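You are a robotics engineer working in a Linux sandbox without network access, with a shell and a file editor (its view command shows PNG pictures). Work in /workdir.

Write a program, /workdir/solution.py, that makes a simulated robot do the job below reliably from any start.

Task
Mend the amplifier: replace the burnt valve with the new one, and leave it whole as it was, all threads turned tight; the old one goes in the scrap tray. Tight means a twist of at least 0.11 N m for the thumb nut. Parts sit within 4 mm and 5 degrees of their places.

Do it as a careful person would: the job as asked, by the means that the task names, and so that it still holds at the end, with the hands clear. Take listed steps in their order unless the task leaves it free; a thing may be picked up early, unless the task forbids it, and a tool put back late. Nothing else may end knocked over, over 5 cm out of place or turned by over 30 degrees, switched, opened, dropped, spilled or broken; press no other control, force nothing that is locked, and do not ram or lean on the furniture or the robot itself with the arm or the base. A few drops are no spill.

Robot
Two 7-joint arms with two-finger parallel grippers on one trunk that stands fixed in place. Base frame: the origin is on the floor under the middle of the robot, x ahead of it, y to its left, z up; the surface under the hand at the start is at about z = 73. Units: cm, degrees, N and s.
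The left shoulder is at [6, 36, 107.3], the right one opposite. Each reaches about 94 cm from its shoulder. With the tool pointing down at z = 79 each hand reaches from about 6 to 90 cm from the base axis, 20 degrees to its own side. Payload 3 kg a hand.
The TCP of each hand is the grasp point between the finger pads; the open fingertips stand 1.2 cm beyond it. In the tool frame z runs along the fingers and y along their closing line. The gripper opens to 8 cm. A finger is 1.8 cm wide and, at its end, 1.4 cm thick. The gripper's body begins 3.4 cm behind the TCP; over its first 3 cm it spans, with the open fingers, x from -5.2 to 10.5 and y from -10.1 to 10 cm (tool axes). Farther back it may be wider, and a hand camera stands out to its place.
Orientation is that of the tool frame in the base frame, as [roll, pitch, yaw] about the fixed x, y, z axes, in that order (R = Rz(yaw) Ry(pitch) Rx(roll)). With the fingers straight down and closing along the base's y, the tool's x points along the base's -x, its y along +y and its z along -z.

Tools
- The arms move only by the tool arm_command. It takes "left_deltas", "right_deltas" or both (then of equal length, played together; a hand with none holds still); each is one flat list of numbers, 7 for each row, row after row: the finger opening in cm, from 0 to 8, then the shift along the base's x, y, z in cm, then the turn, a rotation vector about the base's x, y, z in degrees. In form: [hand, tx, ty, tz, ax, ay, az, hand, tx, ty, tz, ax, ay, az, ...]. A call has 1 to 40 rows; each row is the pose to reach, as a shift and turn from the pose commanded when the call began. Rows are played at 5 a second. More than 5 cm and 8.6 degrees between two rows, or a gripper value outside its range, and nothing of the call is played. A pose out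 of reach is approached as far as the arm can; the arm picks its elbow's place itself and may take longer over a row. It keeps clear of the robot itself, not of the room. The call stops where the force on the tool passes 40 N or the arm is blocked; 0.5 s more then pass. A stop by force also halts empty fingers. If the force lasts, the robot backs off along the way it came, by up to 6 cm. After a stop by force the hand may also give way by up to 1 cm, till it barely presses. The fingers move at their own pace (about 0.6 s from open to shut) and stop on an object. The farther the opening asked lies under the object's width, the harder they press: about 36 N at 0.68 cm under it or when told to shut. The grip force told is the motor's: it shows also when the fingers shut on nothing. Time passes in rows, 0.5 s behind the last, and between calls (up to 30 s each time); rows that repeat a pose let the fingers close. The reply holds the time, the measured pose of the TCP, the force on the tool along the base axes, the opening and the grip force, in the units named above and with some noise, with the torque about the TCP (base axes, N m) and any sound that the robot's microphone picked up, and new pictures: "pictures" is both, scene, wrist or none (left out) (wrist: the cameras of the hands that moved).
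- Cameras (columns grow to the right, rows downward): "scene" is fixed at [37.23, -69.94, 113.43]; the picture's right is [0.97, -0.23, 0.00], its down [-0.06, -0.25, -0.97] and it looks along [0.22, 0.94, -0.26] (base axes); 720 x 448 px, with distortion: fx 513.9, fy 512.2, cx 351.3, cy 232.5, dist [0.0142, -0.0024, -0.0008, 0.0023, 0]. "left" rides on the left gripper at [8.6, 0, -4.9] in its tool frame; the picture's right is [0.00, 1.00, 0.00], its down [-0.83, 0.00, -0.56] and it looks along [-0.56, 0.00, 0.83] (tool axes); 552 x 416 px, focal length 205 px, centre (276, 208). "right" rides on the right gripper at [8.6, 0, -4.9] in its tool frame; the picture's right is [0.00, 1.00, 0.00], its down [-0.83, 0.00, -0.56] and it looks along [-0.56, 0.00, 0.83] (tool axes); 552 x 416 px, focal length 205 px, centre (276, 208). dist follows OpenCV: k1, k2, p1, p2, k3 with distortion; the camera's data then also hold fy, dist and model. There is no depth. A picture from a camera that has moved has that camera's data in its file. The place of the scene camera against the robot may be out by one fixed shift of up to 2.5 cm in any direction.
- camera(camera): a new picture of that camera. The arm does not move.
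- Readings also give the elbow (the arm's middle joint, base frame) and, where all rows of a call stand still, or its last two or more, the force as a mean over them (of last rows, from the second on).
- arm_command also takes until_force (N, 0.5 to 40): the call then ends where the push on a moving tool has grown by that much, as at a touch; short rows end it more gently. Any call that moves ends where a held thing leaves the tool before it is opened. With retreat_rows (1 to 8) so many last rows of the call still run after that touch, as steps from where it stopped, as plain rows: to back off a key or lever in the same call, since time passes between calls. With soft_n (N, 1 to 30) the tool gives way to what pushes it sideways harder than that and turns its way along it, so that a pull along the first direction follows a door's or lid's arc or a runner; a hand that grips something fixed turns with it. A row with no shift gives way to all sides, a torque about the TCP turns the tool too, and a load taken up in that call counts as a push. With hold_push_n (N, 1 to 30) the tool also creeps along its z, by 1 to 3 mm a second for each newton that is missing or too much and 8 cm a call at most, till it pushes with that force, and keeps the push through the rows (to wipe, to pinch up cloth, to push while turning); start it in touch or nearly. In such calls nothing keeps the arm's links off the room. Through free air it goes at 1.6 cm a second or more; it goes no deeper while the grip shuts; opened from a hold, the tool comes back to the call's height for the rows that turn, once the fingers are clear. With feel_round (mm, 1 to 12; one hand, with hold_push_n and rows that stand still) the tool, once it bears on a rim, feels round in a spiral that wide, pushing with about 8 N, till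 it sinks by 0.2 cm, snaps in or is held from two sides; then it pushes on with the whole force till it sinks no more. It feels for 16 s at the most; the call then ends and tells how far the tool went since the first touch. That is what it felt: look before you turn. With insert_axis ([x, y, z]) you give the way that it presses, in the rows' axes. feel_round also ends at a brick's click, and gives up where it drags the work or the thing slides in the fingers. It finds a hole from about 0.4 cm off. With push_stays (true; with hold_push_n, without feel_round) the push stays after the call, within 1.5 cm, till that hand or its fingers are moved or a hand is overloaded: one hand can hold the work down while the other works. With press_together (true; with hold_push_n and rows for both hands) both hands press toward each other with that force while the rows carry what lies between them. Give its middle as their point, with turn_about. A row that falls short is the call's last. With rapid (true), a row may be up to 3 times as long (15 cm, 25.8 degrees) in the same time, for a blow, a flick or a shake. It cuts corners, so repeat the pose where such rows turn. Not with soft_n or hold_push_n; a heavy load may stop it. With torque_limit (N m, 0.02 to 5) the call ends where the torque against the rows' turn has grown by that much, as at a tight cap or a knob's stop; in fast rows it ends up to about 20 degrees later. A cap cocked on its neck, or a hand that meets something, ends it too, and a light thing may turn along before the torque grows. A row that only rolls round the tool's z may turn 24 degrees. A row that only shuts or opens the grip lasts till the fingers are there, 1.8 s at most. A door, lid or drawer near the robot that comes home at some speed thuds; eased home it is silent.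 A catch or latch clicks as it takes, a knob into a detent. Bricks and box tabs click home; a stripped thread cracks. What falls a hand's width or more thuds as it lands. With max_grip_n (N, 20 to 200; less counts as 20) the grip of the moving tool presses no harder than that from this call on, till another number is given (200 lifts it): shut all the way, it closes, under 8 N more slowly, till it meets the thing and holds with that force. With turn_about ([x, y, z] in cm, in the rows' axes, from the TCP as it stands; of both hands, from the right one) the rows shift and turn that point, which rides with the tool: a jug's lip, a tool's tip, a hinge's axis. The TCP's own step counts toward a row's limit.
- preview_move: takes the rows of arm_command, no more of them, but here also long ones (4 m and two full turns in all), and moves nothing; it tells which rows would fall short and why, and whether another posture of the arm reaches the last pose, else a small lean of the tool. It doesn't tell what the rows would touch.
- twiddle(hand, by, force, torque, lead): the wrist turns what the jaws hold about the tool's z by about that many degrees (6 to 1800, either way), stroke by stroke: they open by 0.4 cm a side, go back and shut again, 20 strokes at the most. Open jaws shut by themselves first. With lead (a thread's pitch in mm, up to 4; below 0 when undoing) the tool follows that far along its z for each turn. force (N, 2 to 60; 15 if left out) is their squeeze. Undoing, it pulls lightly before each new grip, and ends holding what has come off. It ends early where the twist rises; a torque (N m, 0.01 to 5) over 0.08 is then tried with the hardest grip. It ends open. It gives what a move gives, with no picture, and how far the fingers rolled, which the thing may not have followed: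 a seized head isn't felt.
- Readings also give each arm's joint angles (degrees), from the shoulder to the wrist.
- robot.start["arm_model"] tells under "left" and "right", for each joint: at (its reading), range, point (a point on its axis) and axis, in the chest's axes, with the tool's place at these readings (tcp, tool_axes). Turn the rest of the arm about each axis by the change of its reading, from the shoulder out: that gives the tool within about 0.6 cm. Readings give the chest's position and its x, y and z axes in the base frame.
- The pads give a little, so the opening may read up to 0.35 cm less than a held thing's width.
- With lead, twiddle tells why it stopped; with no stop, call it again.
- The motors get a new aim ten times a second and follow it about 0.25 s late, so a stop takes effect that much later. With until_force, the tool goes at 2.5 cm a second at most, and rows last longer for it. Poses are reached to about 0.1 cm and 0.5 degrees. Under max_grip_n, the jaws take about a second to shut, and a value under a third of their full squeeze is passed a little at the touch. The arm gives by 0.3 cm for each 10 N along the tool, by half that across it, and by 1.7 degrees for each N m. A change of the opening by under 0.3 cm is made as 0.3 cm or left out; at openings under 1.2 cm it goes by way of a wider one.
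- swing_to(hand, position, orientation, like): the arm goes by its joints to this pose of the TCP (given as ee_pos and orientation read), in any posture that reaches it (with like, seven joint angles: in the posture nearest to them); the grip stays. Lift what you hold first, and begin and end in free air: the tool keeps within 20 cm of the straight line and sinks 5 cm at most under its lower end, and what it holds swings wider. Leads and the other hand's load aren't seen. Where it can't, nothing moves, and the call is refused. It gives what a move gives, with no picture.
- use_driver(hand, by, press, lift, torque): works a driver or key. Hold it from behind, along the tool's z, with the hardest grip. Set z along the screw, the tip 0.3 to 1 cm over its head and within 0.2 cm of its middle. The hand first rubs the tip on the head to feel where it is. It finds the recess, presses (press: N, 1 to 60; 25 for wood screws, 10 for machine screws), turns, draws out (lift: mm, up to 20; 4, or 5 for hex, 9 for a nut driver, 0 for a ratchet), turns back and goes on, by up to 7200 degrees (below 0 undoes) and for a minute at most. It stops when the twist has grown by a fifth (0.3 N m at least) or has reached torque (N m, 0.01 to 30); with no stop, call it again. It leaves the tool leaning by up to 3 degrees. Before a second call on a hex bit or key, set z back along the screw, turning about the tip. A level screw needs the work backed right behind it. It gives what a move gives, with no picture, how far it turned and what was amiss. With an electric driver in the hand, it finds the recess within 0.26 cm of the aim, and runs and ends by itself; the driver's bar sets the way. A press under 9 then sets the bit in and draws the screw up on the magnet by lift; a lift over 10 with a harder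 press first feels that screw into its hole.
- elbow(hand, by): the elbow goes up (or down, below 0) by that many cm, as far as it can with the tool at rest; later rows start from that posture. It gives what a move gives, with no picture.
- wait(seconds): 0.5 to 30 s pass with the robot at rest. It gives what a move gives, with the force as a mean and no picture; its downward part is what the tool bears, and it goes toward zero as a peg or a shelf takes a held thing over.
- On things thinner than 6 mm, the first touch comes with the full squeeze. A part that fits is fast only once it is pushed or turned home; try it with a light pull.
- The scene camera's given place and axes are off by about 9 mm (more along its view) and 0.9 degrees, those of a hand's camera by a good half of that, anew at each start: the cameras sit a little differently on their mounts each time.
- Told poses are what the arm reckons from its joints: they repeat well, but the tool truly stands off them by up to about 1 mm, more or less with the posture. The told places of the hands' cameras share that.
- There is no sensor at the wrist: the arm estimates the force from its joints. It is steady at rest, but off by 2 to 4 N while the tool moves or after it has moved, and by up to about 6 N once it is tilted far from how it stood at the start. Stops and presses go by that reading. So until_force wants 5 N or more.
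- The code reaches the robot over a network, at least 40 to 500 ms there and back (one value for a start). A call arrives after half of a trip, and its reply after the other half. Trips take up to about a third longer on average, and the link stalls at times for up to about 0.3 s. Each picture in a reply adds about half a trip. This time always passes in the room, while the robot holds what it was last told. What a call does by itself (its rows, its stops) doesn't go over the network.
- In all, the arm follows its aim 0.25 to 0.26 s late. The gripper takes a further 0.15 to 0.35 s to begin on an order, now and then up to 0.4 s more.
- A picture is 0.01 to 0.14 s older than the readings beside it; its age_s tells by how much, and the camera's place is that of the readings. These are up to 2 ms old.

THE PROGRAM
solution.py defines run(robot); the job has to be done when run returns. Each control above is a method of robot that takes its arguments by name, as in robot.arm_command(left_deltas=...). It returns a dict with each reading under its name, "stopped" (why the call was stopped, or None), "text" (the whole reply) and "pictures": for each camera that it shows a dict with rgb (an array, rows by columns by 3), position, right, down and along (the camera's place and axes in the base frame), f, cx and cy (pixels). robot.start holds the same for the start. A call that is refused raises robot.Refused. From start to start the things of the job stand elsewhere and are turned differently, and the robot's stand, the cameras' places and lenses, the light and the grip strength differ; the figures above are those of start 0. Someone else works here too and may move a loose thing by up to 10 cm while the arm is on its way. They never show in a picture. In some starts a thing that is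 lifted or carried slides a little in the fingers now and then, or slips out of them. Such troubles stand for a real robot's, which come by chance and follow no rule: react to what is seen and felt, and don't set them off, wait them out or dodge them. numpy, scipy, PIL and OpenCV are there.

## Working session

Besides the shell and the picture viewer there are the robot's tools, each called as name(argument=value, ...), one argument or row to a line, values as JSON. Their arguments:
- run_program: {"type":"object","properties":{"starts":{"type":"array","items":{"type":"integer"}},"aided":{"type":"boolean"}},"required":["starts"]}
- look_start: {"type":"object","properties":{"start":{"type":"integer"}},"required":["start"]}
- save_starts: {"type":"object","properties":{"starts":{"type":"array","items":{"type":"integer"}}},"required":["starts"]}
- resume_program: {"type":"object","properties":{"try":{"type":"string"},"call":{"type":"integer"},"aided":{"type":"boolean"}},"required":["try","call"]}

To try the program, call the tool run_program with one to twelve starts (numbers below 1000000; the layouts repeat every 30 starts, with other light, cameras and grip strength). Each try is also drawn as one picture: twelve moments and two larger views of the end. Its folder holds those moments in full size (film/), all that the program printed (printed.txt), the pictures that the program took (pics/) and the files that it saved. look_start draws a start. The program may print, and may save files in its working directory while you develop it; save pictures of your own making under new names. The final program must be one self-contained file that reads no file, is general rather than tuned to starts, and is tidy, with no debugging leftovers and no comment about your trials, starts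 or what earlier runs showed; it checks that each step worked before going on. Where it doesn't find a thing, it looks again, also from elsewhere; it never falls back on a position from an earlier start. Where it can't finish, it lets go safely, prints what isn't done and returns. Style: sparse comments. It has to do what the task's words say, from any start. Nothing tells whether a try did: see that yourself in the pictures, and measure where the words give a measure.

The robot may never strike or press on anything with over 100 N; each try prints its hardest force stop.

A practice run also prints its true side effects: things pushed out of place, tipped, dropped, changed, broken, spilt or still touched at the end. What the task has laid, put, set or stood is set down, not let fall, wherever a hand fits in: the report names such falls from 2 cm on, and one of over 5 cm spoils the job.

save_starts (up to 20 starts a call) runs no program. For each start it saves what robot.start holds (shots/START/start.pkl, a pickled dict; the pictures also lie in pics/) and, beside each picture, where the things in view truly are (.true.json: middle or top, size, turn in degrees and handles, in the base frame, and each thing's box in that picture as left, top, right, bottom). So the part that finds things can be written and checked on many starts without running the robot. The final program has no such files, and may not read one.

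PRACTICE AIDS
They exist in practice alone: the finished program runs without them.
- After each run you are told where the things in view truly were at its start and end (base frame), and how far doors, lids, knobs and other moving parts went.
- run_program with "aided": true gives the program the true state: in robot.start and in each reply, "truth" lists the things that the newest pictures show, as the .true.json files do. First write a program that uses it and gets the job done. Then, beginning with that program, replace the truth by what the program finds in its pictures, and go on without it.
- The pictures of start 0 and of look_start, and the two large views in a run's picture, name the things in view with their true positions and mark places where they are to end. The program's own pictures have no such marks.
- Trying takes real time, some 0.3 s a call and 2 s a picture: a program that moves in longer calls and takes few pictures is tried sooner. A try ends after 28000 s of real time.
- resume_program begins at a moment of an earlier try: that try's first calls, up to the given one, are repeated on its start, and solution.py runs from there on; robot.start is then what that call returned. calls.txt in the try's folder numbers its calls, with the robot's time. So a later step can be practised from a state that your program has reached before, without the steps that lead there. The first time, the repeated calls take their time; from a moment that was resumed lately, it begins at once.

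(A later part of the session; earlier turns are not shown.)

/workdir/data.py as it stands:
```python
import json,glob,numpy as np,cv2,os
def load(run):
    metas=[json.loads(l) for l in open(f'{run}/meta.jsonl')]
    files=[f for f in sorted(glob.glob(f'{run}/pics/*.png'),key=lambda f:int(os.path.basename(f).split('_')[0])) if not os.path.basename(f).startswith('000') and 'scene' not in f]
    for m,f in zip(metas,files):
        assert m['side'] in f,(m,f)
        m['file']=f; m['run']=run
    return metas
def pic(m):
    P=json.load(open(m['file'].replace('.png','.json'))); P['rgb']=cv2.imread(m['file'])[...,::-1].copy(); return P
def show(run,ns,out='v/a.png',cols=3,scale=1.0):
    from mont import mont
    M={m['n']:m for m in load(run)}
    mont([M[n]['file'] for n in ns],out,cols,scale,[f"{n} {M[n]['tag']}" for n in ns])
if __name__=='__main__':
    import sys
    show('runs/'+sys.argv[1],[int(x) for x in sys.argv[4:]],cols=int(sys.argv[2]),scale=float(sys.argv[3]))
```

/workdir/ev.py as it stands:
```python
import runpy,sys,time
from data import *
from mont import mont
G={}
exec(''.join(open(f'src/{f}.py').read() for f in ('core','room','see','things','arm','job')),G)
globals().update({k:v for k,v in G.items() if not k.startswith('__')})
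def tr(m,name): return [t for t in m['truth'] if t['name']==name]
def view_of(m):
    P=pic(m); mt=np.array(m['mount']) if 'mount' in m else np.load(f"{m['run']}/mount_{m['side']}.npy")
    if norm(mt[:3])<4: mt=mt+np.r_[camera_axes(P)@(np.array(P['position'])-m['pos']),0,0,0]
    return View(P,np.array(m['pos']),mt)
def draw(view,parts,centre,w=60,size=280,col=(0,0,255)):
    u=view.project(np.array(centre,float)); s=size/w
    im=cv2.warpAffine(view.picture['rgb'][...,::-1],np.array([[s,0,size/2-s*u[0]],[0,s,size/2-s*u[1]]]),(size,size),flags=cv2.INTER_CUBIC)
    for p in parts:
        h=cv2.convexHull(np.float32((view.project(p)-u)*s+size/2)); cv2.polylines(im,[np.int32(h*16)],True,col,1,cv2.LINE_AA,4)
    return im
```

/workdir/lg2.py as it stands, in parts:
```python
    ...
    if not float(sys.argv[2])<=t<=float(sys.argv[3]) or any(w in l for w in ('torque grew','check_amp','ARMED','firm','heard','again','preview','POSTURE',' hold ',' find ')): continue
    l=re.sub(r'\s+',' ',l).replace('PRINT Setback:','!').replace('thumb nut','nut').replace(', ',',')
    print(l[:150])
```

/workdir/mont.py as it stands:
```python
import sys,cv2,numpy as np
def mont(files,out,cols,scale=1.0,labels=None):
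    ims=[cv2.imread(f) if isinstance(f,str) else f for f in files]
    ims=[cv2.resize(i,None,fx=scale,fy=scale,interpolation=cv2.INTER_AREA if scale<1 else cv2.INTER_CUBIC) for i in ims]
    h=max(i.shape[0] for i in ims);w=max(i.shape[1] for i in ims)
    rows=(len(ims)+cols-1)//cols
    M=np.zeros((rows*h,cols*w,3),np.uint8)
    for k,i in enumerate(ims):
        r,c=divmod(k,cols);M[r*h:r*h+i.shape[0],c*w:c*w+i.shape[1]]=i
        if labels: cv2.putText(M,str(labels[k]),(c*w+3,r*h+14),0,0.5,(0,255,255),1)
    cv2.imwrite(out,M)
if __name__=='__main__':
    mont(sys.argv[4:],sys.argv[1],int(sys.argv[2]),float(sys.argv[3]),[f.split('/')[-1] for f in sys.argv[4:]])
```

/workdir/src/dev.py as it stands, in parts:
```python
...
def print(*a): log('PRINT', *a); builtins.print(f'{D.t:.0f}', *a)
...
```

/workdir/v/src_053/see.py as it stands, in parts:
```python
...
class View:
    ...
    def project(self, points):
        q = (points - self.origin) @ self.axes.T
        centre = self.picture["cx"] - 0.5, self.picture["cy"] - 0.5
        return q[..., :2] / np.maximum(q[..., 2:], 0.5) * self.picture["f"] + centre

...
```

run_program(
  starts=[57,59,83,134],
  aided=true,
)

```text
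start 57: the program ran to its end; ended at 931 s after 370 calls; force stops 0; side effects: none; picture: runs/054_start57/film.png
truly, at the start (base frame, cm): valve cage middle [58.6, -1.0, 85.5], turned -90.0 degrees; valve middle [58.6, 0.2, 83.3], turned -90.0 degrees; valve middle [46.1, -22.4, 74.5], turned 168.0 degrees; thumb nut middle [55.8, 7.8, 89.5], turned -90.0 degrees; thumb nut middle [61.4, 7.8, 89.5], turned -90.0 degrees; thumb nut middle [55.8, -9.8, 89.5], turned -90.0 degrees; thumb nut middle [61.4, -9.8, 89.5], turned -90.0 degrees; burnt valve middle [58.6, -5.6, 83.3], turned -90.0 degrees; scrap top [65.6, -23.0, 73.4], turned -107.0 degrees; valve holder middle [55.3, -22.5, 73.9], turned -90.0 degrees
truly, at the end (base frame, cm): valve damper middle [56.5, 10.3, 83.8], turned 177.0 degrees; valve cage middle [57.6, 28.0, 79.3], turned -90.0 degrees; valve middle [58.6, 0.2, 83.3], turned -90.0 degrees; valve middle [46.1, -22.4, 74.5], turned 168.0 degrees; thumb nut middle [47.6, 21.4, 73.6], turned -80.0 degrees; thumb nut middle [42.0, -19.0, 73.6], turned -78.0 degrees; thumb nut middle [50.6, -29.4, 73.6], turned -81.0 degrees; burnt valve middle [58.6, -5.6, 83.3], turned -90.0 degrees; scrap top [65.6, -23.0, 73.4], turned -107.0 degrees; saddle box middle [52.1, 45.0, 73.8], turned -94.0 degrees; open-coil pickup middle [56.8, -44.5, 74.2], turned -87.0 degrees; pick tin middle [52.3, 54.5, 73.8], turned -85.0 degrees; covered pickup middle [56.8, -37.3, 74.2], turned -94.0 degrees; jack box middle [59.7, 44.8, 73.9], turned -87.0 degrees; pin box middle [59.9, 54.2, 73.8], turned -96.0 degrees; valve holder middle [55.3, -22.5, 73.9], turned -90.0 degrees
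truly, parts that move: brown parts box right back ear turns from 90 (shut) to 0 (open) degrees: 0 at the start, 0 to 0 on the way, 0 at the end; brown parts box right lid wing turns from 90 (shut) to 0 (open) degrees: 0 at the start, 0 to 0 on the way, 0 at the end; brown parts box right side turns from 90 (shut) to 0 (open) degrees: 0 at the start, 0 to 0 on the way, 0 at the end
573 Setback: the valve damper slipped out of the fingers
616 Setback: there is no room to lay the valve damper down
665 Setback: there is no room to lay the valve damper down
715 Setback: there is no room to lay the valve damper down
759 Setback: there is no room to lay the valve damper down
819 Setback: there is no room to lay the valve damper down
869 Setback: there is no room to lay the valve damper down
913 Setback: there is no room to lay the valve damper down
913 FAILED off

start 59: the program ran to its end; ended at 1646 s after 794 calls; force stops 0; side effects: none; picture: runs/054_start59/film.png
truly, at the start (base frame, cm): valve cage middle [63.6, 14.0, 85.5], turned -90.0 degrees; valve middle [63.6, 15.2, 83.3], turned -90.0 degrees; valve middle [53.9, -14.7, 74.6], turned 1.0 degrees; thumb nut middle [60.8, 22.8, 89.5], turned -90.0 degrees; thumb nut middle [66.4, 22.8, 89.5], turned -90.0 degrees; thumb nut middle [60.8, 5.2, 89.5], turned -90.0 degrees; thumb nut middle [66.4, 5.2, 89.5], turned -90.0 degrees; burnt valve middle [63.6, 9.4, 83.3], turned -90.0 degrees; scrap top [73.3, -9.0, 73.4], turned -90.0 degrees; valve holder middle [60.3, -7.5, 73.9], turned -90.0 degrees; covered pickup middle [61.8, -22.3, 74.2], turned -94.0 degrees; scrap tray middle [73.3, -9.0, 74.6], turned -90.0 degrees
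truly, at the end (base frame, cm): 
truly, parts that move: brown parts box right side turns from 90 (shut) to 0 (open) degrees: 0 at the start, 0 to 0 on the way, 0 at the end; brown parts box right back ear turns from 90 (shut) to 0 (open) degrees: 0 at the start, 0 to 0 on the way, 0 at the end; brown parts box right lid wing turns from 90 (shut) to 0 (open) degrees: 0 at the start, 0 to 0 on the way, 0 at the end; brown parts box right front ear turns from 90 (shut) to 0 (open) degrees: -0 at the start, -0 to -0 on the way, -0 at the end
521 Setback: the valve damper slipped out of the fingers
573 Setback: the valve damper lay where no hand could grasp it
653 Setback: the valve damper slipped out of the fingers
690 Setback: the valve damper lay where no hand could grasp it
855 Setback: the valve damper did not find its seat
939 Setback: the valve damper slipped out of the fingers
992 Setback: the valve damper lay where no hand could grasp it
1030 Setback: the valve damper lay where no hand could grasp it
1113 Setback: the valve damper slipped out of the fingers
1149 Setback: the valve damper lay where no hand could grasp it
1189 Setback: the valve damper lay where no hand could grasp it
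1227 Setback: the valve damper lay where no hand could grasp it
1391 Setback: the valve damper slipped out of the fingers
1431 Setback: the valve damper lay where no hand could grasp it
1466 Setback: the valve damper lay where no hand could grasp it
1498 Setback: the valve damper lay where no hand could grasp it
1534 Setback: the valve damper lay where no hand could grasp it
1568 Setback: the valve damper lay where no hand could grasp it
1603 Setback: the valve damper lay where no hand could grasp it
1636 Setback: the valve damper lay where no hand could grasp it
1636 FAILED off

start 83: the program ran to its end; ended at 1785 s after 690 calls; force stops 0; side effects: none; picture: runs/054_start83/film.png
truly, at the start (base frame, cm): valve cage middle [63.6, -1.0, 85.5], turned -90.0 degrees; valve middle [63.6, 0.2, 83.3], turned -90.0 degrees; valve middle [51.2, 9.5, 74.6], turned 114.0 degrees; thumb nut middle [60.8, 7.8, 89.5], turned -90.0 degrees; thumb nut middle [66.4, 7.8, 89.5], turned -90.0 degrees; thumb nut middle [60.8, -9.8, 89.5], turned -90.0 degrees; thumb nut middle [66.4, -9.8, 89.5], turned -90.0 degrees; burnt valve middle [63.6, -5.6, 83.3], turned -90.0 degrees; scrap top [73.3, -24.0, 73.4], turned -90.0 degrees; valve amp middle [66.2, -1.0, 81.4], turned -90.0 degrees; leaflet middle [90.1, 3.8, 86.3], turned -86.0 degrees; valve holder middle [60.3, -22.5, 73.9], turned -90.0 degrees
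truly, at the end (base frame, cm): valve damper middle [46.9, 32.7, 73.7], turned -49.0 degrees; valve cage middle [62.6, 28.0, 79.3], turned -89.0 degrees; valve middle [63.6, 0.2, 83.3], turned -90.0 degrees; valve middle [50.5, 8.8, 74.5], turned -161.0 degrees; thumb nut middle [47.0, 21.4, 73.6], turned -80.0 degrees; thumb nut middle [59.1, 15.2, 73.6], turned -84.0 degrees; thumb nut middle [47.0, -23.4, 73.6], turned -81.0 degrees; thumb nut middle [52.6, -23.5, 73.6], turned -78.0 degrees; burnt valve middle [63.6, -5.6, 83.3], turned -90.0 degrees; scrap top [73.3, -24.0, 73.4], turned -90.0 degrees; open-coil pickup middle [61.8, -44.5, 74.2], turned -87.0 degrees; covered pickup middle [61.8, -37.3, 74.2], turned -94.0 degrees; jack box middle [64.7, 44.8, 73.9], turned -87.0 degrees; valve holder middle [60.3, -22.5, 73.9], turned -90.0 degrees
truly, parts that move: brown parts box right side turns from 90 (shut) to 0 (open) degrees: 0 at the start, 0 to 0 on the way, 0 at the end; brown parts box right back ear turns from 90 (shut) to 0 (open) degrees: 0 at the start, 0 to 0 on the way, 0 at the end; brown parts box right lid wing turns from 90 (shut) to 0 (open) degrees: 0 at the start, 0 to 0 on the way, 0 at the end; brown parts box right front ear turns from 90 (shut) to 0 (open) degrees: -0 at the start, -0 to -0 on the way, -0 at the end
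524 Setback: the valve damper slipped out of the fingers
580 Setback: the valve damper lay where no hand could grasp it
709 Setback: the fingers met something on their way in
906 Setback: the valve damper slipped out of the fingers
1038 Setback: the valve damper lay where no hand could grasp it
1148 Setback: the valve damper is not to be found
1277 Setback: the valve damper is not to be found
1406 Setback: the valve damper is not to be found
1528 Setback: the valve damper is not to be found
1642 Setback: the valve damper is not to be found
1770 Setback: the valve damper is not to be found
1770 FAILED back

start 134: the program ran to its end; ended at 1547 s after 787 calls; force stops 0; side effects: none; picture: runs/054_start134/film.png
truly, at the start (base frame, cm): valve cage middle [58.6, 9.0, 85.5], turned -90.0 degrees; valve middle [58.6, 10.2, 83.3], turned -90.0 degrees; valve middle [36.4, -14.4, 74.5], turned 141.0 degrees; thumb nut middle [55.8, 17.8, 89.5], turned -90.0 degrees; thumb nut middle [61.4, 17.8, 89.5], turned -90.0 degrees; thumb nut middle [55.8, 0.2, 89.5], turned -90.0 degrees; thumb nut middle [61.4, 0.2, 89.5], turned -90.0 degrees; burnt valve middle [58.6, 4.4, 83.3], turned -90.0 degrees; scrap top [68.3, -14.0, 73.4], turned -90.0 degrees; valve holder middle [55.3, -12.5, 73.9], turned -90.0 degrees; scrap tray middle [68.3, -14.0, 74.6], turned -90.0 degrees; valve amp middle [61.1, 9.0, 81.4], turned -90.0 degrees; covered pickup middle [56.8, -27.3, 74.2], turned -94.0 degrees
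truly, at the end (base frame, cm): valve damper middle [58.6, 7.3, 87.3], turned 90.0 degrees; valve cage middle [57.7, 38.1, 79.3], turned -90.0 degrees; valve middle [58.6, 10.2, 83.3], turned -90.0 degrees; valve middle [36.4, -14.4, 74.5], turned 141.0 degrees; thumb nut middle [40.2, 25.2, 73.6], turned 137.0 degrees; thumb nut middle [47.5, 31.9, 73.6], turned -84.0 degrees; thumb nut middle [45.0, -8.9, 73.6], turned -84.0 degrees; thumb nut middle [47.7, -13.5, 73.6], turned -78.0 degrees; burnt valve middle [58.6, 4.4, 83.3], turned -90.0 degrees; scrap top [68.3, -14.0, 73.4], turned -90.0 degrees; saddle box middle [52.1, 55.0, 73.8], turned -94.0 degrees; open-coil pickup middle [56.8, -34.5, 74.2], turned -87.0 degrees; jack box middle [59.7, 54.8, 73.9], turned -87.0 degrees; pick tin middle [52.3, 64.5, 73.8], turned -85.0 degrees; covered pickup middle [56.8, -27.3, 74.2], turned -94.0 degrees; guitar body middle [65.7, -63.0, 77.0], turned -90.0 degrees
truly, parts that move: brown parts box right side turns from 90 (shut) to 0 (open) degrees: 0 at the start, 0 to 0 on the way, 0 at the end; brown parts box right back ear turns from 90 (shut) to 0 (open) degrees: 0 at the start, 0 to 0 on the way, 0 at the end; brown parts box right front ear turns from 90 (shut) to 0 (open) degrees: -0 at the start, -0 to -0 on the way, -0 at the end; brown parts box right lid wing turns from 90 (shut) to 0 (open) degrees: 0 at the start, 0 to 0 on the way, 0 at the end
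530 Setback: the valve damper slipped out of the fingers
567 Setback: the valve damper lay where no hand could grasp it
601 Setback: the fingers met something on their way in
727 Setback: the valve damper slipped out of the fingers
796 Setback: the valve damper lay where no hand could grasp it
975 Setback: the valve damper did not find its seat
1062 Setback: the valve damper slipped out of the fingers
1161 Setback: the valve damper slipped out of the fingers
1274 Setback: the valve damper slipped out of the fingers
1466 Setback: the valve damper did not find its seat
```

```bash
cd /workdir; for s in 57 59 83 134; do echo == $s; grep -v "again\|preview\|POSTURE\|resid\|check_amp\|heard\|ARMED\|hold \|stop left.*touch" runs/054_start$s/log.txt | awk '$1>515' | cut -c1-190 | sed 's/  */ /g; s/, /,/g; s/valve damper/D/; s/PRINT Setback/!/' | head -48; done
```

```text
== 57
 527 c186 grip left valve cage 0.92 32.3 [58.51,-0.99,91.39] handy
 544 c193 STEP 7 D
 551 c198 #29 find left DAMPER [58.57,-2.71,88.0] yaw -89.9 share 0.90 | err [-0.03,-0.01] z 87.3 yaw -90.0 tilt 0
 554 c202 #30 berth [44.5,31.0] 0.0
 568 c210 grip left D 3.94 31.8 [58.46,-2.7,87.86] handy
 573 c213 DROPPED D [53.8,8.5,92.4] local [-4.8,9.5,92.4]
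 573 c213 !: the D slipped out of the fingers
 596 c223 #35 anyhow [56.1,9.6,83.7] 0.82
 596 c223 #35 fallen left ? [56.13,9.6,83.67] yaw -55.8 share 0.82 | err [-0.37,-0.7] z 83.8 yaw 177.0 tilt 90 up [-0.55,-0.83,0.01] x [0.01,-0.01,-1.0]
 616 c234 !: there is no room to lay the D down
 639 c243 #43 anyhow [56.1,9.5,83.7] 0.83
 639 c243 #43 fallen left ? [56.12,9.55,83.69] yaw -75.1 share 0.83 | err [-0.38,-0.75] z 83.8 yaw 177.0 tilt 90 up [-0.58,-0.82,0.01] x [0.01,-0.02,-1.0]
 665 c255 !: there is no room to lay the D down
 688 c264 #51 anyhow [56.1,9.6,83.6] 0.82
 697 c266 swing left
 697 c266 #51 fallen left ? [56.15,9.57,83.65] yaw -62.9 share 0.82 | err [-0.35,-0.73] z 83.8 yaw 177.0 tilt 90 up [-0.6,-0.8,0.01] x [0.01,-0.03,-1.0]
 715 c277 !: there is no room to lay the D down
 737 c286 #59 anyhow [56.1,9.6,83.7] 0.82
 737 c286 #59 fallen left ? [56.11,9.58,83.74] yaw -71.6 share 0.82 | err [-0.39,-0.72] z 83.8 yaw 177.0 tilt 90 up [-0.58,-0.82,0.02] x [0.01,-0.03,-1.0]
 759 c297 !: there is no room to lay the D down
 782 c306 #67 anyhow [56.1,9.6,83.7] 0.83
 788 c307 #67 fallen left ? [56.14,9.56,83.72] yaw -69.9 share 0.83 | err [-0.36,-0.74] z 83.8 yaw 177.0 tilt 90 up [-0.58,-0.81,0.01] x [0.01,-0.02,-1.0]
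 819 c321 !: there is no room to lay the D down
 832 c326 swing left
 847 c332 #75 anyhow [56.1,9.6,83.7] 0.83
 847 c332 #75 fallen left ? [56.14,9.57,83.71] yaw -73.8 share 0.83 | err [-0.36,-0.73] z 83.8 yaw 177.0 tilt 90 up [-0.57,-0.82,0.02] x [0.01,-0.02,-1.0]
 869 c343 !: there is no room to lay the D down
 892 c352 #83 anyhow [56.1,9.6,83.7] 0.83
 892 c352 #83 fallen left ? [56.09,9.62,83.75] yaw -78.9 share 0.83 | err [-0.41,-0.68] z 83.8 yaw 177.0 tilt 90 up [-0.59,-0.81,0.01] x [0.0,-0.02,-1.0]
 913 c363 !: there is no room to lay the D down
 913 c363 PRINT FAILED off
 913 c363 STEP 8
 921 c366 NUTS [(-84.0,73.6),(-80.0,73.6),(-78.0,73.6),(-81.0,73.6)]
 931 c370 END cpu 50
== 59
 517 c201 grip left D 3.96 35.1 [63.55,12.33,87.91] handy
 521 c204 DROPPED D [59.8,21.3,92.4] local [-3.8,7.3,92.4]
 521 c204 !: the D slipped out of the fingers
 541 c214 #35 anyhow [37.1,26.6,74.6] 0.67
 558 c220 #38 anyhow [37.3,26.6,74.4] 0.86
 558 c220 #38 fallen left ? [37.3,26.59,74.39] yaw -13.9 share 0.86 | err [-0.0,-0.01] z 73.7 yaw 166.0 tilt 0 up [0.02,0.09,1.0] x [0.97,-0.24,0.0]
 573 c226 dragged D [39.27,26.51,77.52] [39.3,26.59,74.39]
 573 c226 !: the D lay where no hand could grasp it
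 594 c236 #41 anyhow [39.2,26.5,74.5] 0.86
 594 c236 #41 fallen left DAMPER [39.21,26.55,74.5] yaw -14.0 share 0.86 | err [0.01,-0.05] z 73.7 yaw 166.0 tilt 0 up [0.0,0.0,1.0] x [0.97,-0.24,0.0]
 600 c241 #42 berth [48.1,49.0] 0.0
 611 c248 grip left D 3.96 34.8 [39.22,26.6,74.43] handy
 627 c257 #45 find left DAMPER [48.07,48.96,74.5] yaw -0.2 share 1.00 | err [-0.03,-0.04] z 73.7 yaw 180.0 tilt 0
 627 c257 STEP 8 D
 636 c262 #47 find left DAMPER [48.09,48.99,74.5] yaw -0.1 share 1.00 | err [-0.01,-0.01] z 73.7 yaw 180.0 tilt 0
 640 c265 swing left
 650 c272 grip left D 3.96 35.7 [48.1,49.08,74.42] handy
 653 c274 DROPPED D [48.0,49.1,90.2] local [-15.5,35.1,90.2]
 653 c274 !: the D slipped out of the fingers
 674 c284 #52 anyhow [48.5,44.2,74.4] 0.87
 674 c284 #52 fallen left ? [48.48,44.18,74.4] yaw -15.8 share 0.87 | err [-0.02,-0.12] z 73.7 yaw 164.0 tilt 180 up [-0.02,-0.08,1.0] x [0.96,-0.27,-0.01]
 690 c290 dragged D [48.49,46.21,77.54] [48.48,46.18,74.4]
 690 c290 !: the D lay where no hand could grasp it
 712 c300 #55 anyhow [48.5,46.2,74.5] 0.86
 712 c300 #55 fallen left DAMPER [48.55,46.21,74.5] yaw -15.7 share 0.86 | err [0.05,0.01] z 73.7 yaw 164.0 tilt 180 up [0.0,0.0,1.0] x [0.96,-0.27,0.0]
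 717 c304 #56 berth [49.6,46.0] 0.0
 728 c312 grip left D 3.96 34.9 [48.5,46.18,74.44] handy
 748 c323 #60 find left DAMPER [49.58,46.02,74.5] yaw 0.0 share 1.00
 758 c332 grip left D 3.96 35.1 [49.65,46.05,74.41] handy
 833 c383 grip right D 4.0 34.5 [44.98,0.0,97.59] ([4.0,0.0,0.8],'z',[-0.0,1.0,0.0],'turn',90)
 845 c390 grip left D 3.96 34.9 [44.95,4.04,98.24] handy
 855 c393 turned over [-13.6,-19.7,26.0,153.1,12.2,45.2,-87.6]
 855 c393 !: the D did not find its seat
 885 c406 #65 find left DAMPER [49.5,46.04,74.5] yaw 0.3 share 1.00 | err [0.1,0.04] z 73.7 yaw -180.0 tilt 0
 894 c414 grip left D 3.96 34.9 [49.41,46.04,74.42] handy
 913 c425 STEP 9 D
 919 c430 #71 find left DAMPER [63.63,12.21,88.0] yaw -89.7 share 0.93 | err [0.03,0.01] z 87.3 yaw 90.0 tilt 0
 922 c435 #72 berth [48.1,43.0] 0.0
 934 c442 grip left D 3.96 35.4 [63.62,12.25,87.9] handy
 939 c445 DROPPED D [54.7,29.8,92.4] local [-8.9,15.8,92.4]
 939 c445 !: the D slipped out of the fingers
 959 c455 #77 anyhow [45.8,16.7,74.6] 0.77
 976 c461 #80 anyhow [45.8,16.8,74.4] 0.87
 976 c461 #80 fallen left ? [45.76,16.77,74.37] yaw -113.4 share 0.87 | err [-0.04,-0.03] z 73.7 yaw 66.0 tilt 0 up [-0.08,0.03,1.0] x [-0.4,-0.92,-0.0]
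 992 c467 dragged D [44.85,15.11,77.58] [44.76,15.04,74.37]
 992 c467 !: the D lay where no hand could grasp it
 1014 c477 #83 anyhow [44.9,15.0,74.4] 0.86
 1014 c477 #83 fallen left ? [44.88,15.05,74.42] yaw -113.5 share 0.86 | err [0.08,-0.15] z 73.7 yaw 67.0 tilt 0 up [0.09,-0.04,0.99] x [-0.4,-0.92,-0.0]
== 83
 518 c205 grip left D 3.96 28.6 [63.61,-2.79,87.86] handy
 524 c208 DROPPED D [55.2,17.5,92.4] local [-8.4,18.6,92.4]
 524 c208 !: the D slipped out of the fingers
 545 c218 #35 anyhow [57.1,16.2,74.5] 0.7
 561 c224 #38 anyhow [56.9,16.2,74.5] 0.73
 561 c224 #38 fallen left DAMPER [56.93,16.2,74.5] yaw -28.3 share 0.73 | err [0.03,-0.1] z 73.7 yaw -28.0 tilt 0 up [0.0,0.0,1.0] x [0.88,-0.47,0.0]
 580 c230 dragged D [48.38,16.18,77.54] [48.93,16.2,74.5]
 580 c230 !: the D lay where no hand could grasp it
 603 c240 #41 anyhow [49.0,16.1,74.5] 0.56
 619 c246 #44 anyhow [48.8,16.1,74.5] 0.54
 635 c252 #47 anyhow [61.9,44.6,79.0] 0.28
 652 c258 #50 anyhow [48.9,16.1,74.5] 0.58
 670 c264 #53 anyhow [49.6,15.1,76.3] 0.33
 692 c271 #56 anyhow [72.8,-39.7,91.5] 0.26
 698 c272 #56 fallen left DAMPER [48.95,16.13,74.5] yaw -29.1 share 0.58 | err [0.05,-0.17] z 73.7 yaw -28.0 tilt 0 up [0.0,0.0,1.0] x [0.87,-0.49,0.0]
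 701 c276 #57 berth [49.6,30.9] 0.0
 709 c283 !: the fingers met something on their way in
 731 c293 #62 anyhow [48.9,16.2,74.5] 0.64
 748 c299 #65 anyhow [48.8,16.2,74.5] 0.59
 764 c305 #68 anyhow [48.9,16.2,74.5] 0.63
 780 c311 #71 anyhow [49.7,17.9,75.1] 0.28
 800 c318 #74 anyhow [48.9,16.1,74.5] 0.59
 822 c325 #77 anyhow [61.1,-31.8,91.4] 0.28
 834 c327 swing left
 848 c333 #80 anyhow [73.0,-40.6,90.7] 0.26
 854 c334 #80 fallen left DAMPER [48.89,16.17,74.5] yaw -29.3 share 0.64 | err [-0.01,-0.13] z 73.7 yaw -28.0 tilt 0 up [0.0,0.0,1.0] x [0.87,-0.49,0.0]
 857 c340 #81 berth [49.6,35.4] 0.0
 868 c348 grip left D 3.96 28.9 [48.98,16.19,74.43] handy
 884 c357 #84 find left DAMPER [49.58,35.34,74.5] yaw 0.4 share 1.00 | err [-0.02,-0.06] z 73.7 yaw 0.0 tilt 0
 884 c357 STEP 8 D
 890 c361 #86 find left DAMPER [49.57,35.36,74.5] yaw 0.4 share 1.00 | err [-0.03,-0.04] z 73.7 yaw 0.0 tilt 0
 900 c370 grip left D 3.96 28.3 [49.62,35.29,74.43] handy
 906 c373 DROPPED D [54.6,21.8,92.4] local [-9.0,22.9,92.4]
 906 c373 !: the D slipped out of the fingers
 927 c383 #91 anyhow [52.6,23.1,74.5] 0.57
 943 c389 #94 anyhow [52.5,23.1,74.5] 0.53
 959 c395 #97 anyhow [63.3,44.5,79.8] 0.28
 976 c401 #100 anyhow [52.4,23.1,74.5] 0.7
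 993 c407 #103 anyhow [61.6,-30.9,92.8] 0.29
 1014 c414 #106 anyhow [72.8,-37.4,91.8] 0.27
 1020 c415 #106 fallen left DAMPER [52.44,23.07,74.5] yaw -50.6 share 0.70 | err [0.04,-0.03] z 73.7 yaw -51.0 tilt 0 up [0.0,0.0,1.0] x [0.64,-0.77,0.0]
 1038 c421 dragged D [46.42,33.54,77.54] [46.44,33.46,74.5]
 1038 c421 !: the D lay where no hand could grasp it
 1061 c431 #109 anyhow [47.0,32.7,74.5] 0.52
 1077 c437 #112 anyhow [47.1,32.5,74.6] 0.33
 1093 c443 #115 anyhow [49.8,32.4,78.2] 0.32
 1110 c449 #118 anyhow [46.9,32.7,74.5] 0.5
 1127 c455 #121 anyhow [62.1,-31.8,92.7] 0.33
== 134
 524 c207 grip left D 3.96 34.1 [58.67,7.37,87.87] handy
 530 c210 DROPPED D [50.3,27.6,92.4] local [-8.4,18.5,92.4]
 530 c210 !: the D slipped out of the fingers
 550 c220 #35 anyhow [53.4,24.5,74.4] 0.76
 550 c220 #35 fallen left ? [53.4,24.47,74.36] yaw -6.8 share 0.76 | err [0.2,0.07] z 73.7 yaw -7.0 tilt 180 up [0.01,0.08,1.0] x [0.99,-0.12,-0.0]
 567 c226 dragged D [51.31,25.64,77.53] [52.4,26.2,74.36]
 567 c226 !: the D lay where no hand could grasp it
 587 c236 #38 anyhow [52.4,26.2,74.5] 0.75
 587 c236 #38 fallen left DAMPER [52.4,26.15,74.5] yaw -6.2 share 0.75 | err [0.1,0.05] z 73.7 yaw -7.0 tilt 180 up [0.0,0.0,1.0] x [0.99,-0.11,0.0]
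 592 c241 #39 berth [44.6,45.6] 0.0
 601 c247 !: the fingers met something on their way in
 623 c257 #44 anyhow [52.4,26.1,74.5] 0.74
 623 c257 #44 fallen left DAMPER [52.36,26.1,74.5] yaw -6.1 share 0.74 | err [0.06,0.0] z 73.7 yaw -7.0 tilt 180 up [0.0,0.0,1.0] x [0.99,-0.11,0.0]
 628 c263 #45 berth [44.6,48.6] -90.0
 644 c271 grip left D 3.96 34.2 [48.33,26.64,74.4] ([-4.0,0.0,1.4],'z',[0.01,0.01,-1.0],'turn',0)
 669 c281 #48 find left DAMPER [44.54,48.56,74.5] yaw -90.6 share 0.98 | err [0.04,0.06] z 73.7 yaw -91.0 tilt 180
 669 c281 STEP 8 D
 676 c285 #50 find left DAMPER [44.51,48.56,74.5] yaw -90.4 share 0.94 | err [0.01,0.06] z 73.7 yaw -91.0 tilt 180
 678 c289 #51 berth [44.6,41.1] 0.0
 690 c296 grip left D 3.96 33.6 [44.53,52.52,74.37] ([-4.0,0.0,1.4],'z',[-0.0,-0.0,-1.0],'turn',0)
 707 c305 #54 find left DAMPER [44.53,41.02,74.5] yaw -0.1 share 1.00
 720 c315 grip left D 3.96 34.0 [44.49,40.94,74.42] handy
 727 c318 DROPPED D [56.7,11.9,92.4] local [-2.0,2.8,92.4]
 727 c318 !: the D slipped out of the fingers
 752 c329 #59 anyhow [48.5,25.6,74.4] 0.79
 761 c331 swing left
 775 c337 #62 anyhow [48.6,25.4,74.5] 0.81
 775 c337 #62 fallen left DAMPER [48.63,25.41,74.5] yaw 64.9 share 0.81 | err [0.03,0.01] z 73.7 yaw -115.0 tilt 180 up [0.0,0.0,1.0] x [0.42,0.91,0.0]
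 796 c343 dragged D [41.65,21.45,77.52] [41.7,21.41,74.5]
 796 c343 !: the D lay where no hand could grasp it
 818 c353 #65 anyhow [41.7,21.4,74.5] 0.83
 818 c353 #65 fallen left DAMPER [41.66,21.38,74.5] yaw 64.9 share 0.83 up [0.0,0.0,1.0] x [0.42,0.91,0.0]
 824 c358 #66 berth [41.6,42.6] -90.0
 838 c366 grip left D 3.96 34.1 [39.96,17.83,74.47] ([-4.0,0.0,1.4],'z',[0.0,0.0,-1.0],'turn',0)
 866 c377 swing left
 867 c379 #70 find left DAMPER [41.67,42.52,74.5] yaw -90.0 share 1.00 | err [0.07,0.02] z 73.7 yaw 90.0 tilt 180
 880 c388 grip left D 3.96 34.2 [41.6,42.43,74.4] handy
 952 c438 grip right D 4.0 33.7 [44.93,0.03,97.64] ([4.0,0.0,0.8],'z',[-0.0,1.0,-0.0],'turn',90)
 965 c445 grip left D 3.96 34.1 [45.03,4.02,98.29] handy
 975 c448 turned over [4.5,-17.8,7.3,153.1,3.2,44.8,-80.7]
 975 c448 !: the D did not find its seat
 1005 c461 #75 find left DAMPER [41.76,42.62,74.5] yaw -89.8 share 0.83 | err [0.16,0.12] z 73.7 yaw 90.0 tilt 0
 1018 c470 grip left D 3.96 33.8 [41.64,42.66,74.38] handy
 1036 c481 STEP 9 D
 1043 c486 #81 find left DAMPER [58.72,7.44,88.0] yaw -89.6 share 0.91 | err [0.12,0.14] z 87.3 yaw 90.0 tilt 0
 1046 c491 #82 berth [43.1,38.1] 0.0
 1058 c498 grip left D 3.96 33.9 [58.72,7.4,87.94] handy
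 1062 c501 DROPPED D [51.9,20.5,92.4] local [-6.7,11.4,92.4]
```

```bash
cd /workdir; for s in 59 134; do echo == $s; grep "DROPPED\|fallen\|dragged\|PRINT\|grip " runs/054_start$s/log.txt | awk '$1>1100' | cut -c1-190 | sed 's/  */ /g; s/, /,/g; s/valve damper/D/; s/PRINT Setback/!/' | head -24; done; grep "find left DAMPER" runs/052_start59/log.txt | head -3 | cut -c1-150; python3 data.py 054_start83 3 0.7 107 108 109; cp v/a.png v/b.png; python3 - <<'E'
from ev import *
M={m['n']:m for m in load('runs/054_start83')}
ims=[]
for n in (107,108,109):
    v=view_of(M[n]); c=np.array([46.9,32.7,74.]); u=v.project(c).astype(int)
    sl=np.s_[max(u[1]-60,0):u[1]+60,max(u[0]-60,0):u[0]+60]
    a=cv2.resize(v.picture['rgb'][...,::-1][sl],(300,300)); b=cv2.resize(np.uint8(255*v.classes['red'][sl]),(300,300))
    ims.append(np.vstack([a,cv2.cvtColor(b,cv2.COLOR_GRAY2BGR)]))
    print(cv2.cvtColor(v.rgb,cv2.COLOR_RGB2HSV)[u[1],u[0]])
cv2.imwrite('v/a.png',np.hstack(ims))
E
```

```text
== 59
 1107 c530 grip left D 3.96 35.1 [49.57,51.94,74.41] handy
 1113 c533 DROPPED D [52.0,44.9,92.4] local [-11.5,30.9,92.4]
 1113 c533 !: the D slipped out of the fingers
 1133 c543 #97 fallen left ? [51.33,50.1,74.49] yaw -19.5 share 0.88 | err [0.03,0.1] z 73.7 yaw 160.0 tilt 0 up [0.04,0.13,0.99] x [0.94,-0.33,0.0]
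 1149 c549 dragged D [52.4,48.33,77.56] [52.33,48.37,74.49]
 1149 c549 !: the D lay where no hand could grasp it
 1171 c559 #100 fallen left ? [52.25,49.06,74.44] yaw -8.0 share 0.89 | err [0.05,0.06] z 73.7 yaw 172.0 tilt 0 up [-0.0,0.09,1.0] x [0.99,-0.14,0.01]
 1189 c565 dragged D [50.48,47.98,77.57] [50.52,48.06,74.44]
 1189 c565 !: the D lay where no hand could grasp it
 1211 c575 #103 fallen left ? [50.58,48.03,74.38] yaw -7.6 share 0.88 | err [0.08,0.03] z 73.7 yaw 172.0 tilt 0 up [0.01,0.09,1.0] x [0.99,-0.13,-0.0]
 1227 c581 dragged D [52.33,48.92,77.54] [52.31,49.03,74.38]
 1227 c581 !: the D lay where no hand could grasp it
 1249 c591 #106 fallen left DAMPER [52.35,48.9,74.5] yaw -11.3 share 0.88 | err [0.05,-0.0] z 73.7 yaw 169.0 tilt 0 up [0.0,0.0,1.0] x [0.98,-0.2,0.0]
 1264 c604 grip left D 3.96 34.7 [52.31,48.93,74.42] handy
 1346 c658 grip left D 3.96 34.7 [46.55,46.03,74.45] handy
 1386 c686 grip left D 3.96 35.0 [63.65,12.31,87.87] handy
 1391 c689 DROPPED D [57.8,26.1,92.4] local [-5.8,12.1,92.4]
 1391 c689 !: the D slipped out of the fingers
 1412 c699 #139 fallen left ? [55.92,30.93,74.52] yaw -56.4 share 0.85 up [-0.13,-0.08,0.99] x [0.55,-0.83,0.01]
 1431 c705 dragged D [51.52,36.91,77.57] [51.92,37.86,74.52]
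 1431 c705 !: the D lay where no hand could grasp it
 1453 c715 #142 fallen left DAMPER [52.17,37.81,74.5] yaw -56.1 share 0.86 up [0.0,0.0,1.0] x [0.56,-0.83,0.0]
 1466 c719 dragged D [52.11,37.8,80.07] [52.17,37.81,74.5]
 1466 c719 !: the D lay where no hand could grasp it
== 134
 1118 c531 grip left D 3.96 33.8 [43.28,10.58,74.38] handy
 1156 c554 grip left D 3.96 34.0 [43.13,48.54,74.41] handy
 1161 c556 DROPPED D [43.1,48.6,92.4] local [-15.5,39.5,92.4]
 1161 c556 !: the D slipped out of the fingers
 1181 c566 #101 fallen left DAMPER [42.97,48.26,74.5] yaw -6.7 share 0.81 | err [0.07,0.06] z 73.7 yaw 173.0 tilt 0 up [0.0,0.0,1.0] x [0.99,-0.12,0.0]
 1198 c579 grip left D 3.96 34.5 [42.92,48.22,74.37] handy
 1227 c598 grip left D 3.96 34.6 [44.51,45.61,74.42] handy
 1270 c627 grip left D 3.96 34.0 [58.65,7.39,87.9] handy
 1274 c630 DROPPED D [54.8,16.3,92.4] local [-3.8,7.2,92.4]
 1274 c630 !: the D slipped out of the fingers
 1312 c646 #121 fallen left DAMPER [40.84,10.17,74.5] yaw -111.1 share 0.84 | err [0.14,-0.03] z 73.7 yaw 69.0 tilt 180 up [0.0,0.0,1.0] x [-0.36,-0.93,0.0]
 1330 c659 grip left D 3.96 33.8 [39.38,6.66,74.42] ([4.0,0.0,1.4],'z',[0.0,0.01,-1.0],'turn',0)
 1371 c684 grip left D 3.96 34.0 [43.24,38.12,74.38] handy
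 1443 c734 grip right D 4.0 34.1 [44.99,0.01,97.61] ([4.0,0.0,0.8],'z',[0.0,1.0,-0.0],'turn',90)
 1456 c741 grip left D 3.92 33.9 [45.06,3.98,98.25] handy
 1466 c744 !: the D did not find its seat
 1511 c768 grip left D 3.96 34.0 [43.16,38.16,74.37] handy
   501 c188   #29 find left DAMPER [63.49, 12.33, 88.0] yaw -89.8 share 0.90 | err [-0.11, 0.03] z 87.3 yaw -90.0 tilt 0
   580 c240   #48 find left DAMPER [58.34, 28.52, 74.5] yaw -54.1 share 0.70 | err [0.54, -0.38] z 76.7 yaw -56.0 tilt 38
   838 c387   #76 find left DAMPER [58.34, 28.53, 74.5] yaw -54.2 share 0.75 | err [0.54, -0.37] z 76.7 yaw -56.0 tilt 38
[  5.468686    0.5451126 187.81833  ]
[  5.9791594   0.588207  187.91554  ]
[  5.8202815    0.57467633 181.27454   ]
```

View /workdir/v/a.png

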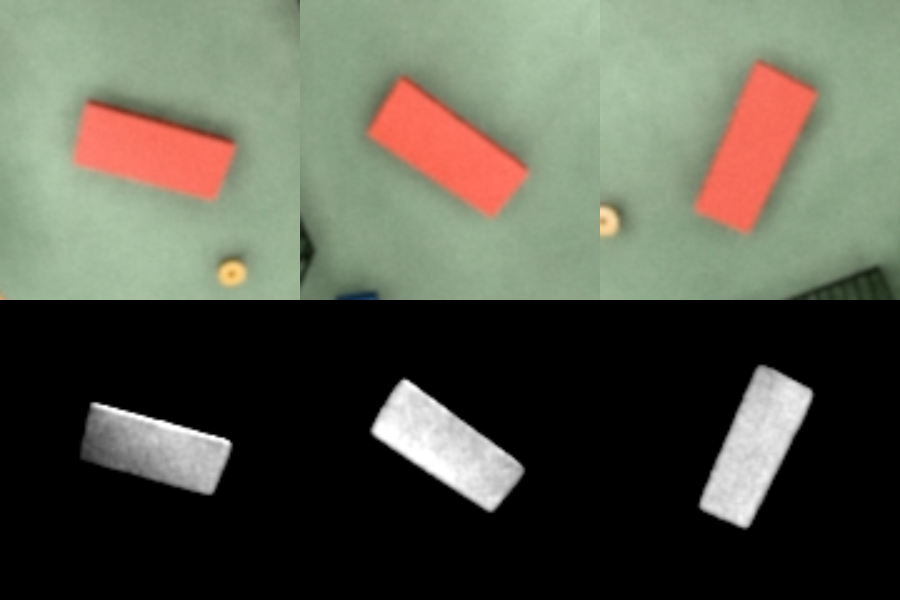

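```bash
cd /workdir; grep -n "" runs/054_start59/log.txt | awk '$2>1452 && $2<1500' | cut -c1-170 | head -14; python3 data.py 054_start59 3 0.7 140 141 142; cp v/a.png v/b.png; python3 data.py 054_start57 3 0.7 33 34 35; python3 -c "
import cv2,numpy as np
cv2.imwrite('v/a.png',np.vstack([cv2.imread('v/b.png'),cv2.imread('v/a.png')]))"; cat t50.py
```

```text
208:  1453 c715   #142 anyhow [52.2, 37.8, 74.5] 0.86
209:  1453 c715   #142 fallen left DAMPER [52.17, 37.81, 74.5] yaw -56.1 share 0.86 up [0.0, 0.0, 1.0] x [0.56, -0.83, 0.0]
210:  1465 c718    stop left [52.22, 37.84, 78.14] touch
211:  1466 c719   dragged valve damper [52.11, 37.8, 80.07] [52.17, 37.81, 74.5]
212:  1466 c719 PRINT Setback: the valve damper lay where no hand could grasp it
213:  1488 c729   #145 anyhow [52.2, 37.9, 74.4] 0.85
214:  1488 c729   #145 fallen left ? [52.18, 37.9, 74.45] yaw -56.5 share 0.85 up [0.08, 0.05, 1.0] x [0.55, -0.83, -0.01]
215:  1497 c732    stop left [52.21, 37.82, 78.19] touch
216:  1498 c733   dragged valve damper [52.15, 37.91, 80.18] [52.18, 37.9, 74.45]
217:  1498 c733 PRINT Setback: the valve damper lay where no hand could grasp it
# replay plan_grasp offline on logged views: RUN n_first n_views
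from ev import *
class Stop(Exception): pass
def replay(run,n0):
    M={m['n']:m for m in load('runs/'+run)}; m=M[n0]
    J=Job.__new__(Job); arms={}
    for side in ('left','right'):
        A=Arm.__new__(Arm); A.side=side; A.sign=1 if side=='left' else -1; A.shoulder=np.array([6,36*A.sign]); A.amp=Place(m['amp'],m['amp'][2]); A.load=None; arms[side]=A
    A=arms[m['side']]; J.left,J.right=arms['left'],arms['right']
    J.nuts=[Part('n',ANY_NUT,NUT_BODY,A,(x,y,0,PLATE)) for x,y,_ in sorted(STUDS,key=lambda s:-s[1])]; J.cage=Part('c',CAGE,CAGE_BODY,A,(0,0,-90,79.2)); J.tray=None
    for p,f in zip(J.nuts,m['fitted']): p.fitted=f
    J.decoys=[]; J.convincing=.6; k=[n0]
    def look(): k[0]+=1; return view_of(M[min(k[0],n0+2)])
    A.look=look; A.reaches=lambda *a:True; A.travel=lambda *a: log.append(a); log=[]; J.use=lambda a:a
    def touch(z): raise Stop
    A.touch=touch
    return J,A,view_of(m),next(p for p in J.nuts if not p.fitted),log
for run,n,c in (('051_start132',51,(71.3,-13.6)),('051_start47',55,(69.1,-7.1)),('051_start47',31,(66.3,-1.5)),('051_start47',64,(66.3,-7.6)),('051_start73',47,(53.4,-10.7)),('051_start132',165,(57.3,-14.5))):
    J,A,v,nut,log=replay(run,n); t=time.time()
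    seen=J.spot(A,v,nut,level(c,74),2.5); print(run,n,seen.pos.round(2),seen.floor)
    for tries in (0,1):
        J,A,v,nut,log=replay(run,n); nut.tried=[np.eye(4)]*2*tries
        try:
            s,g=J.plan_grasp(nut,A,[v],seen); P=s.hand_pose(g); print('   grasp',s.pos.round(2),round(s.share,2),g.cost,P[:3,3].round(2),P[:3,2].round(2),P[:3,1].round(2))
        except Stop as e:
            import traceback; f=[f for f,_ in traceback.walk_tb(e.__traceback__) if f.f_code.co_name=='drag_clear'][0].f_locals
            print('   drag',f['top'].round(2),f['pos'].round(2),f['rot'][:,1].round(2),f['shift'].round(1),round(clearance(f['obstacles'],carry(frame(f['pos'],f['rot']),hand(0))),2))
        except Setback as e: print('   ',e)
    print('   t',round(time.time()-t,1))
```

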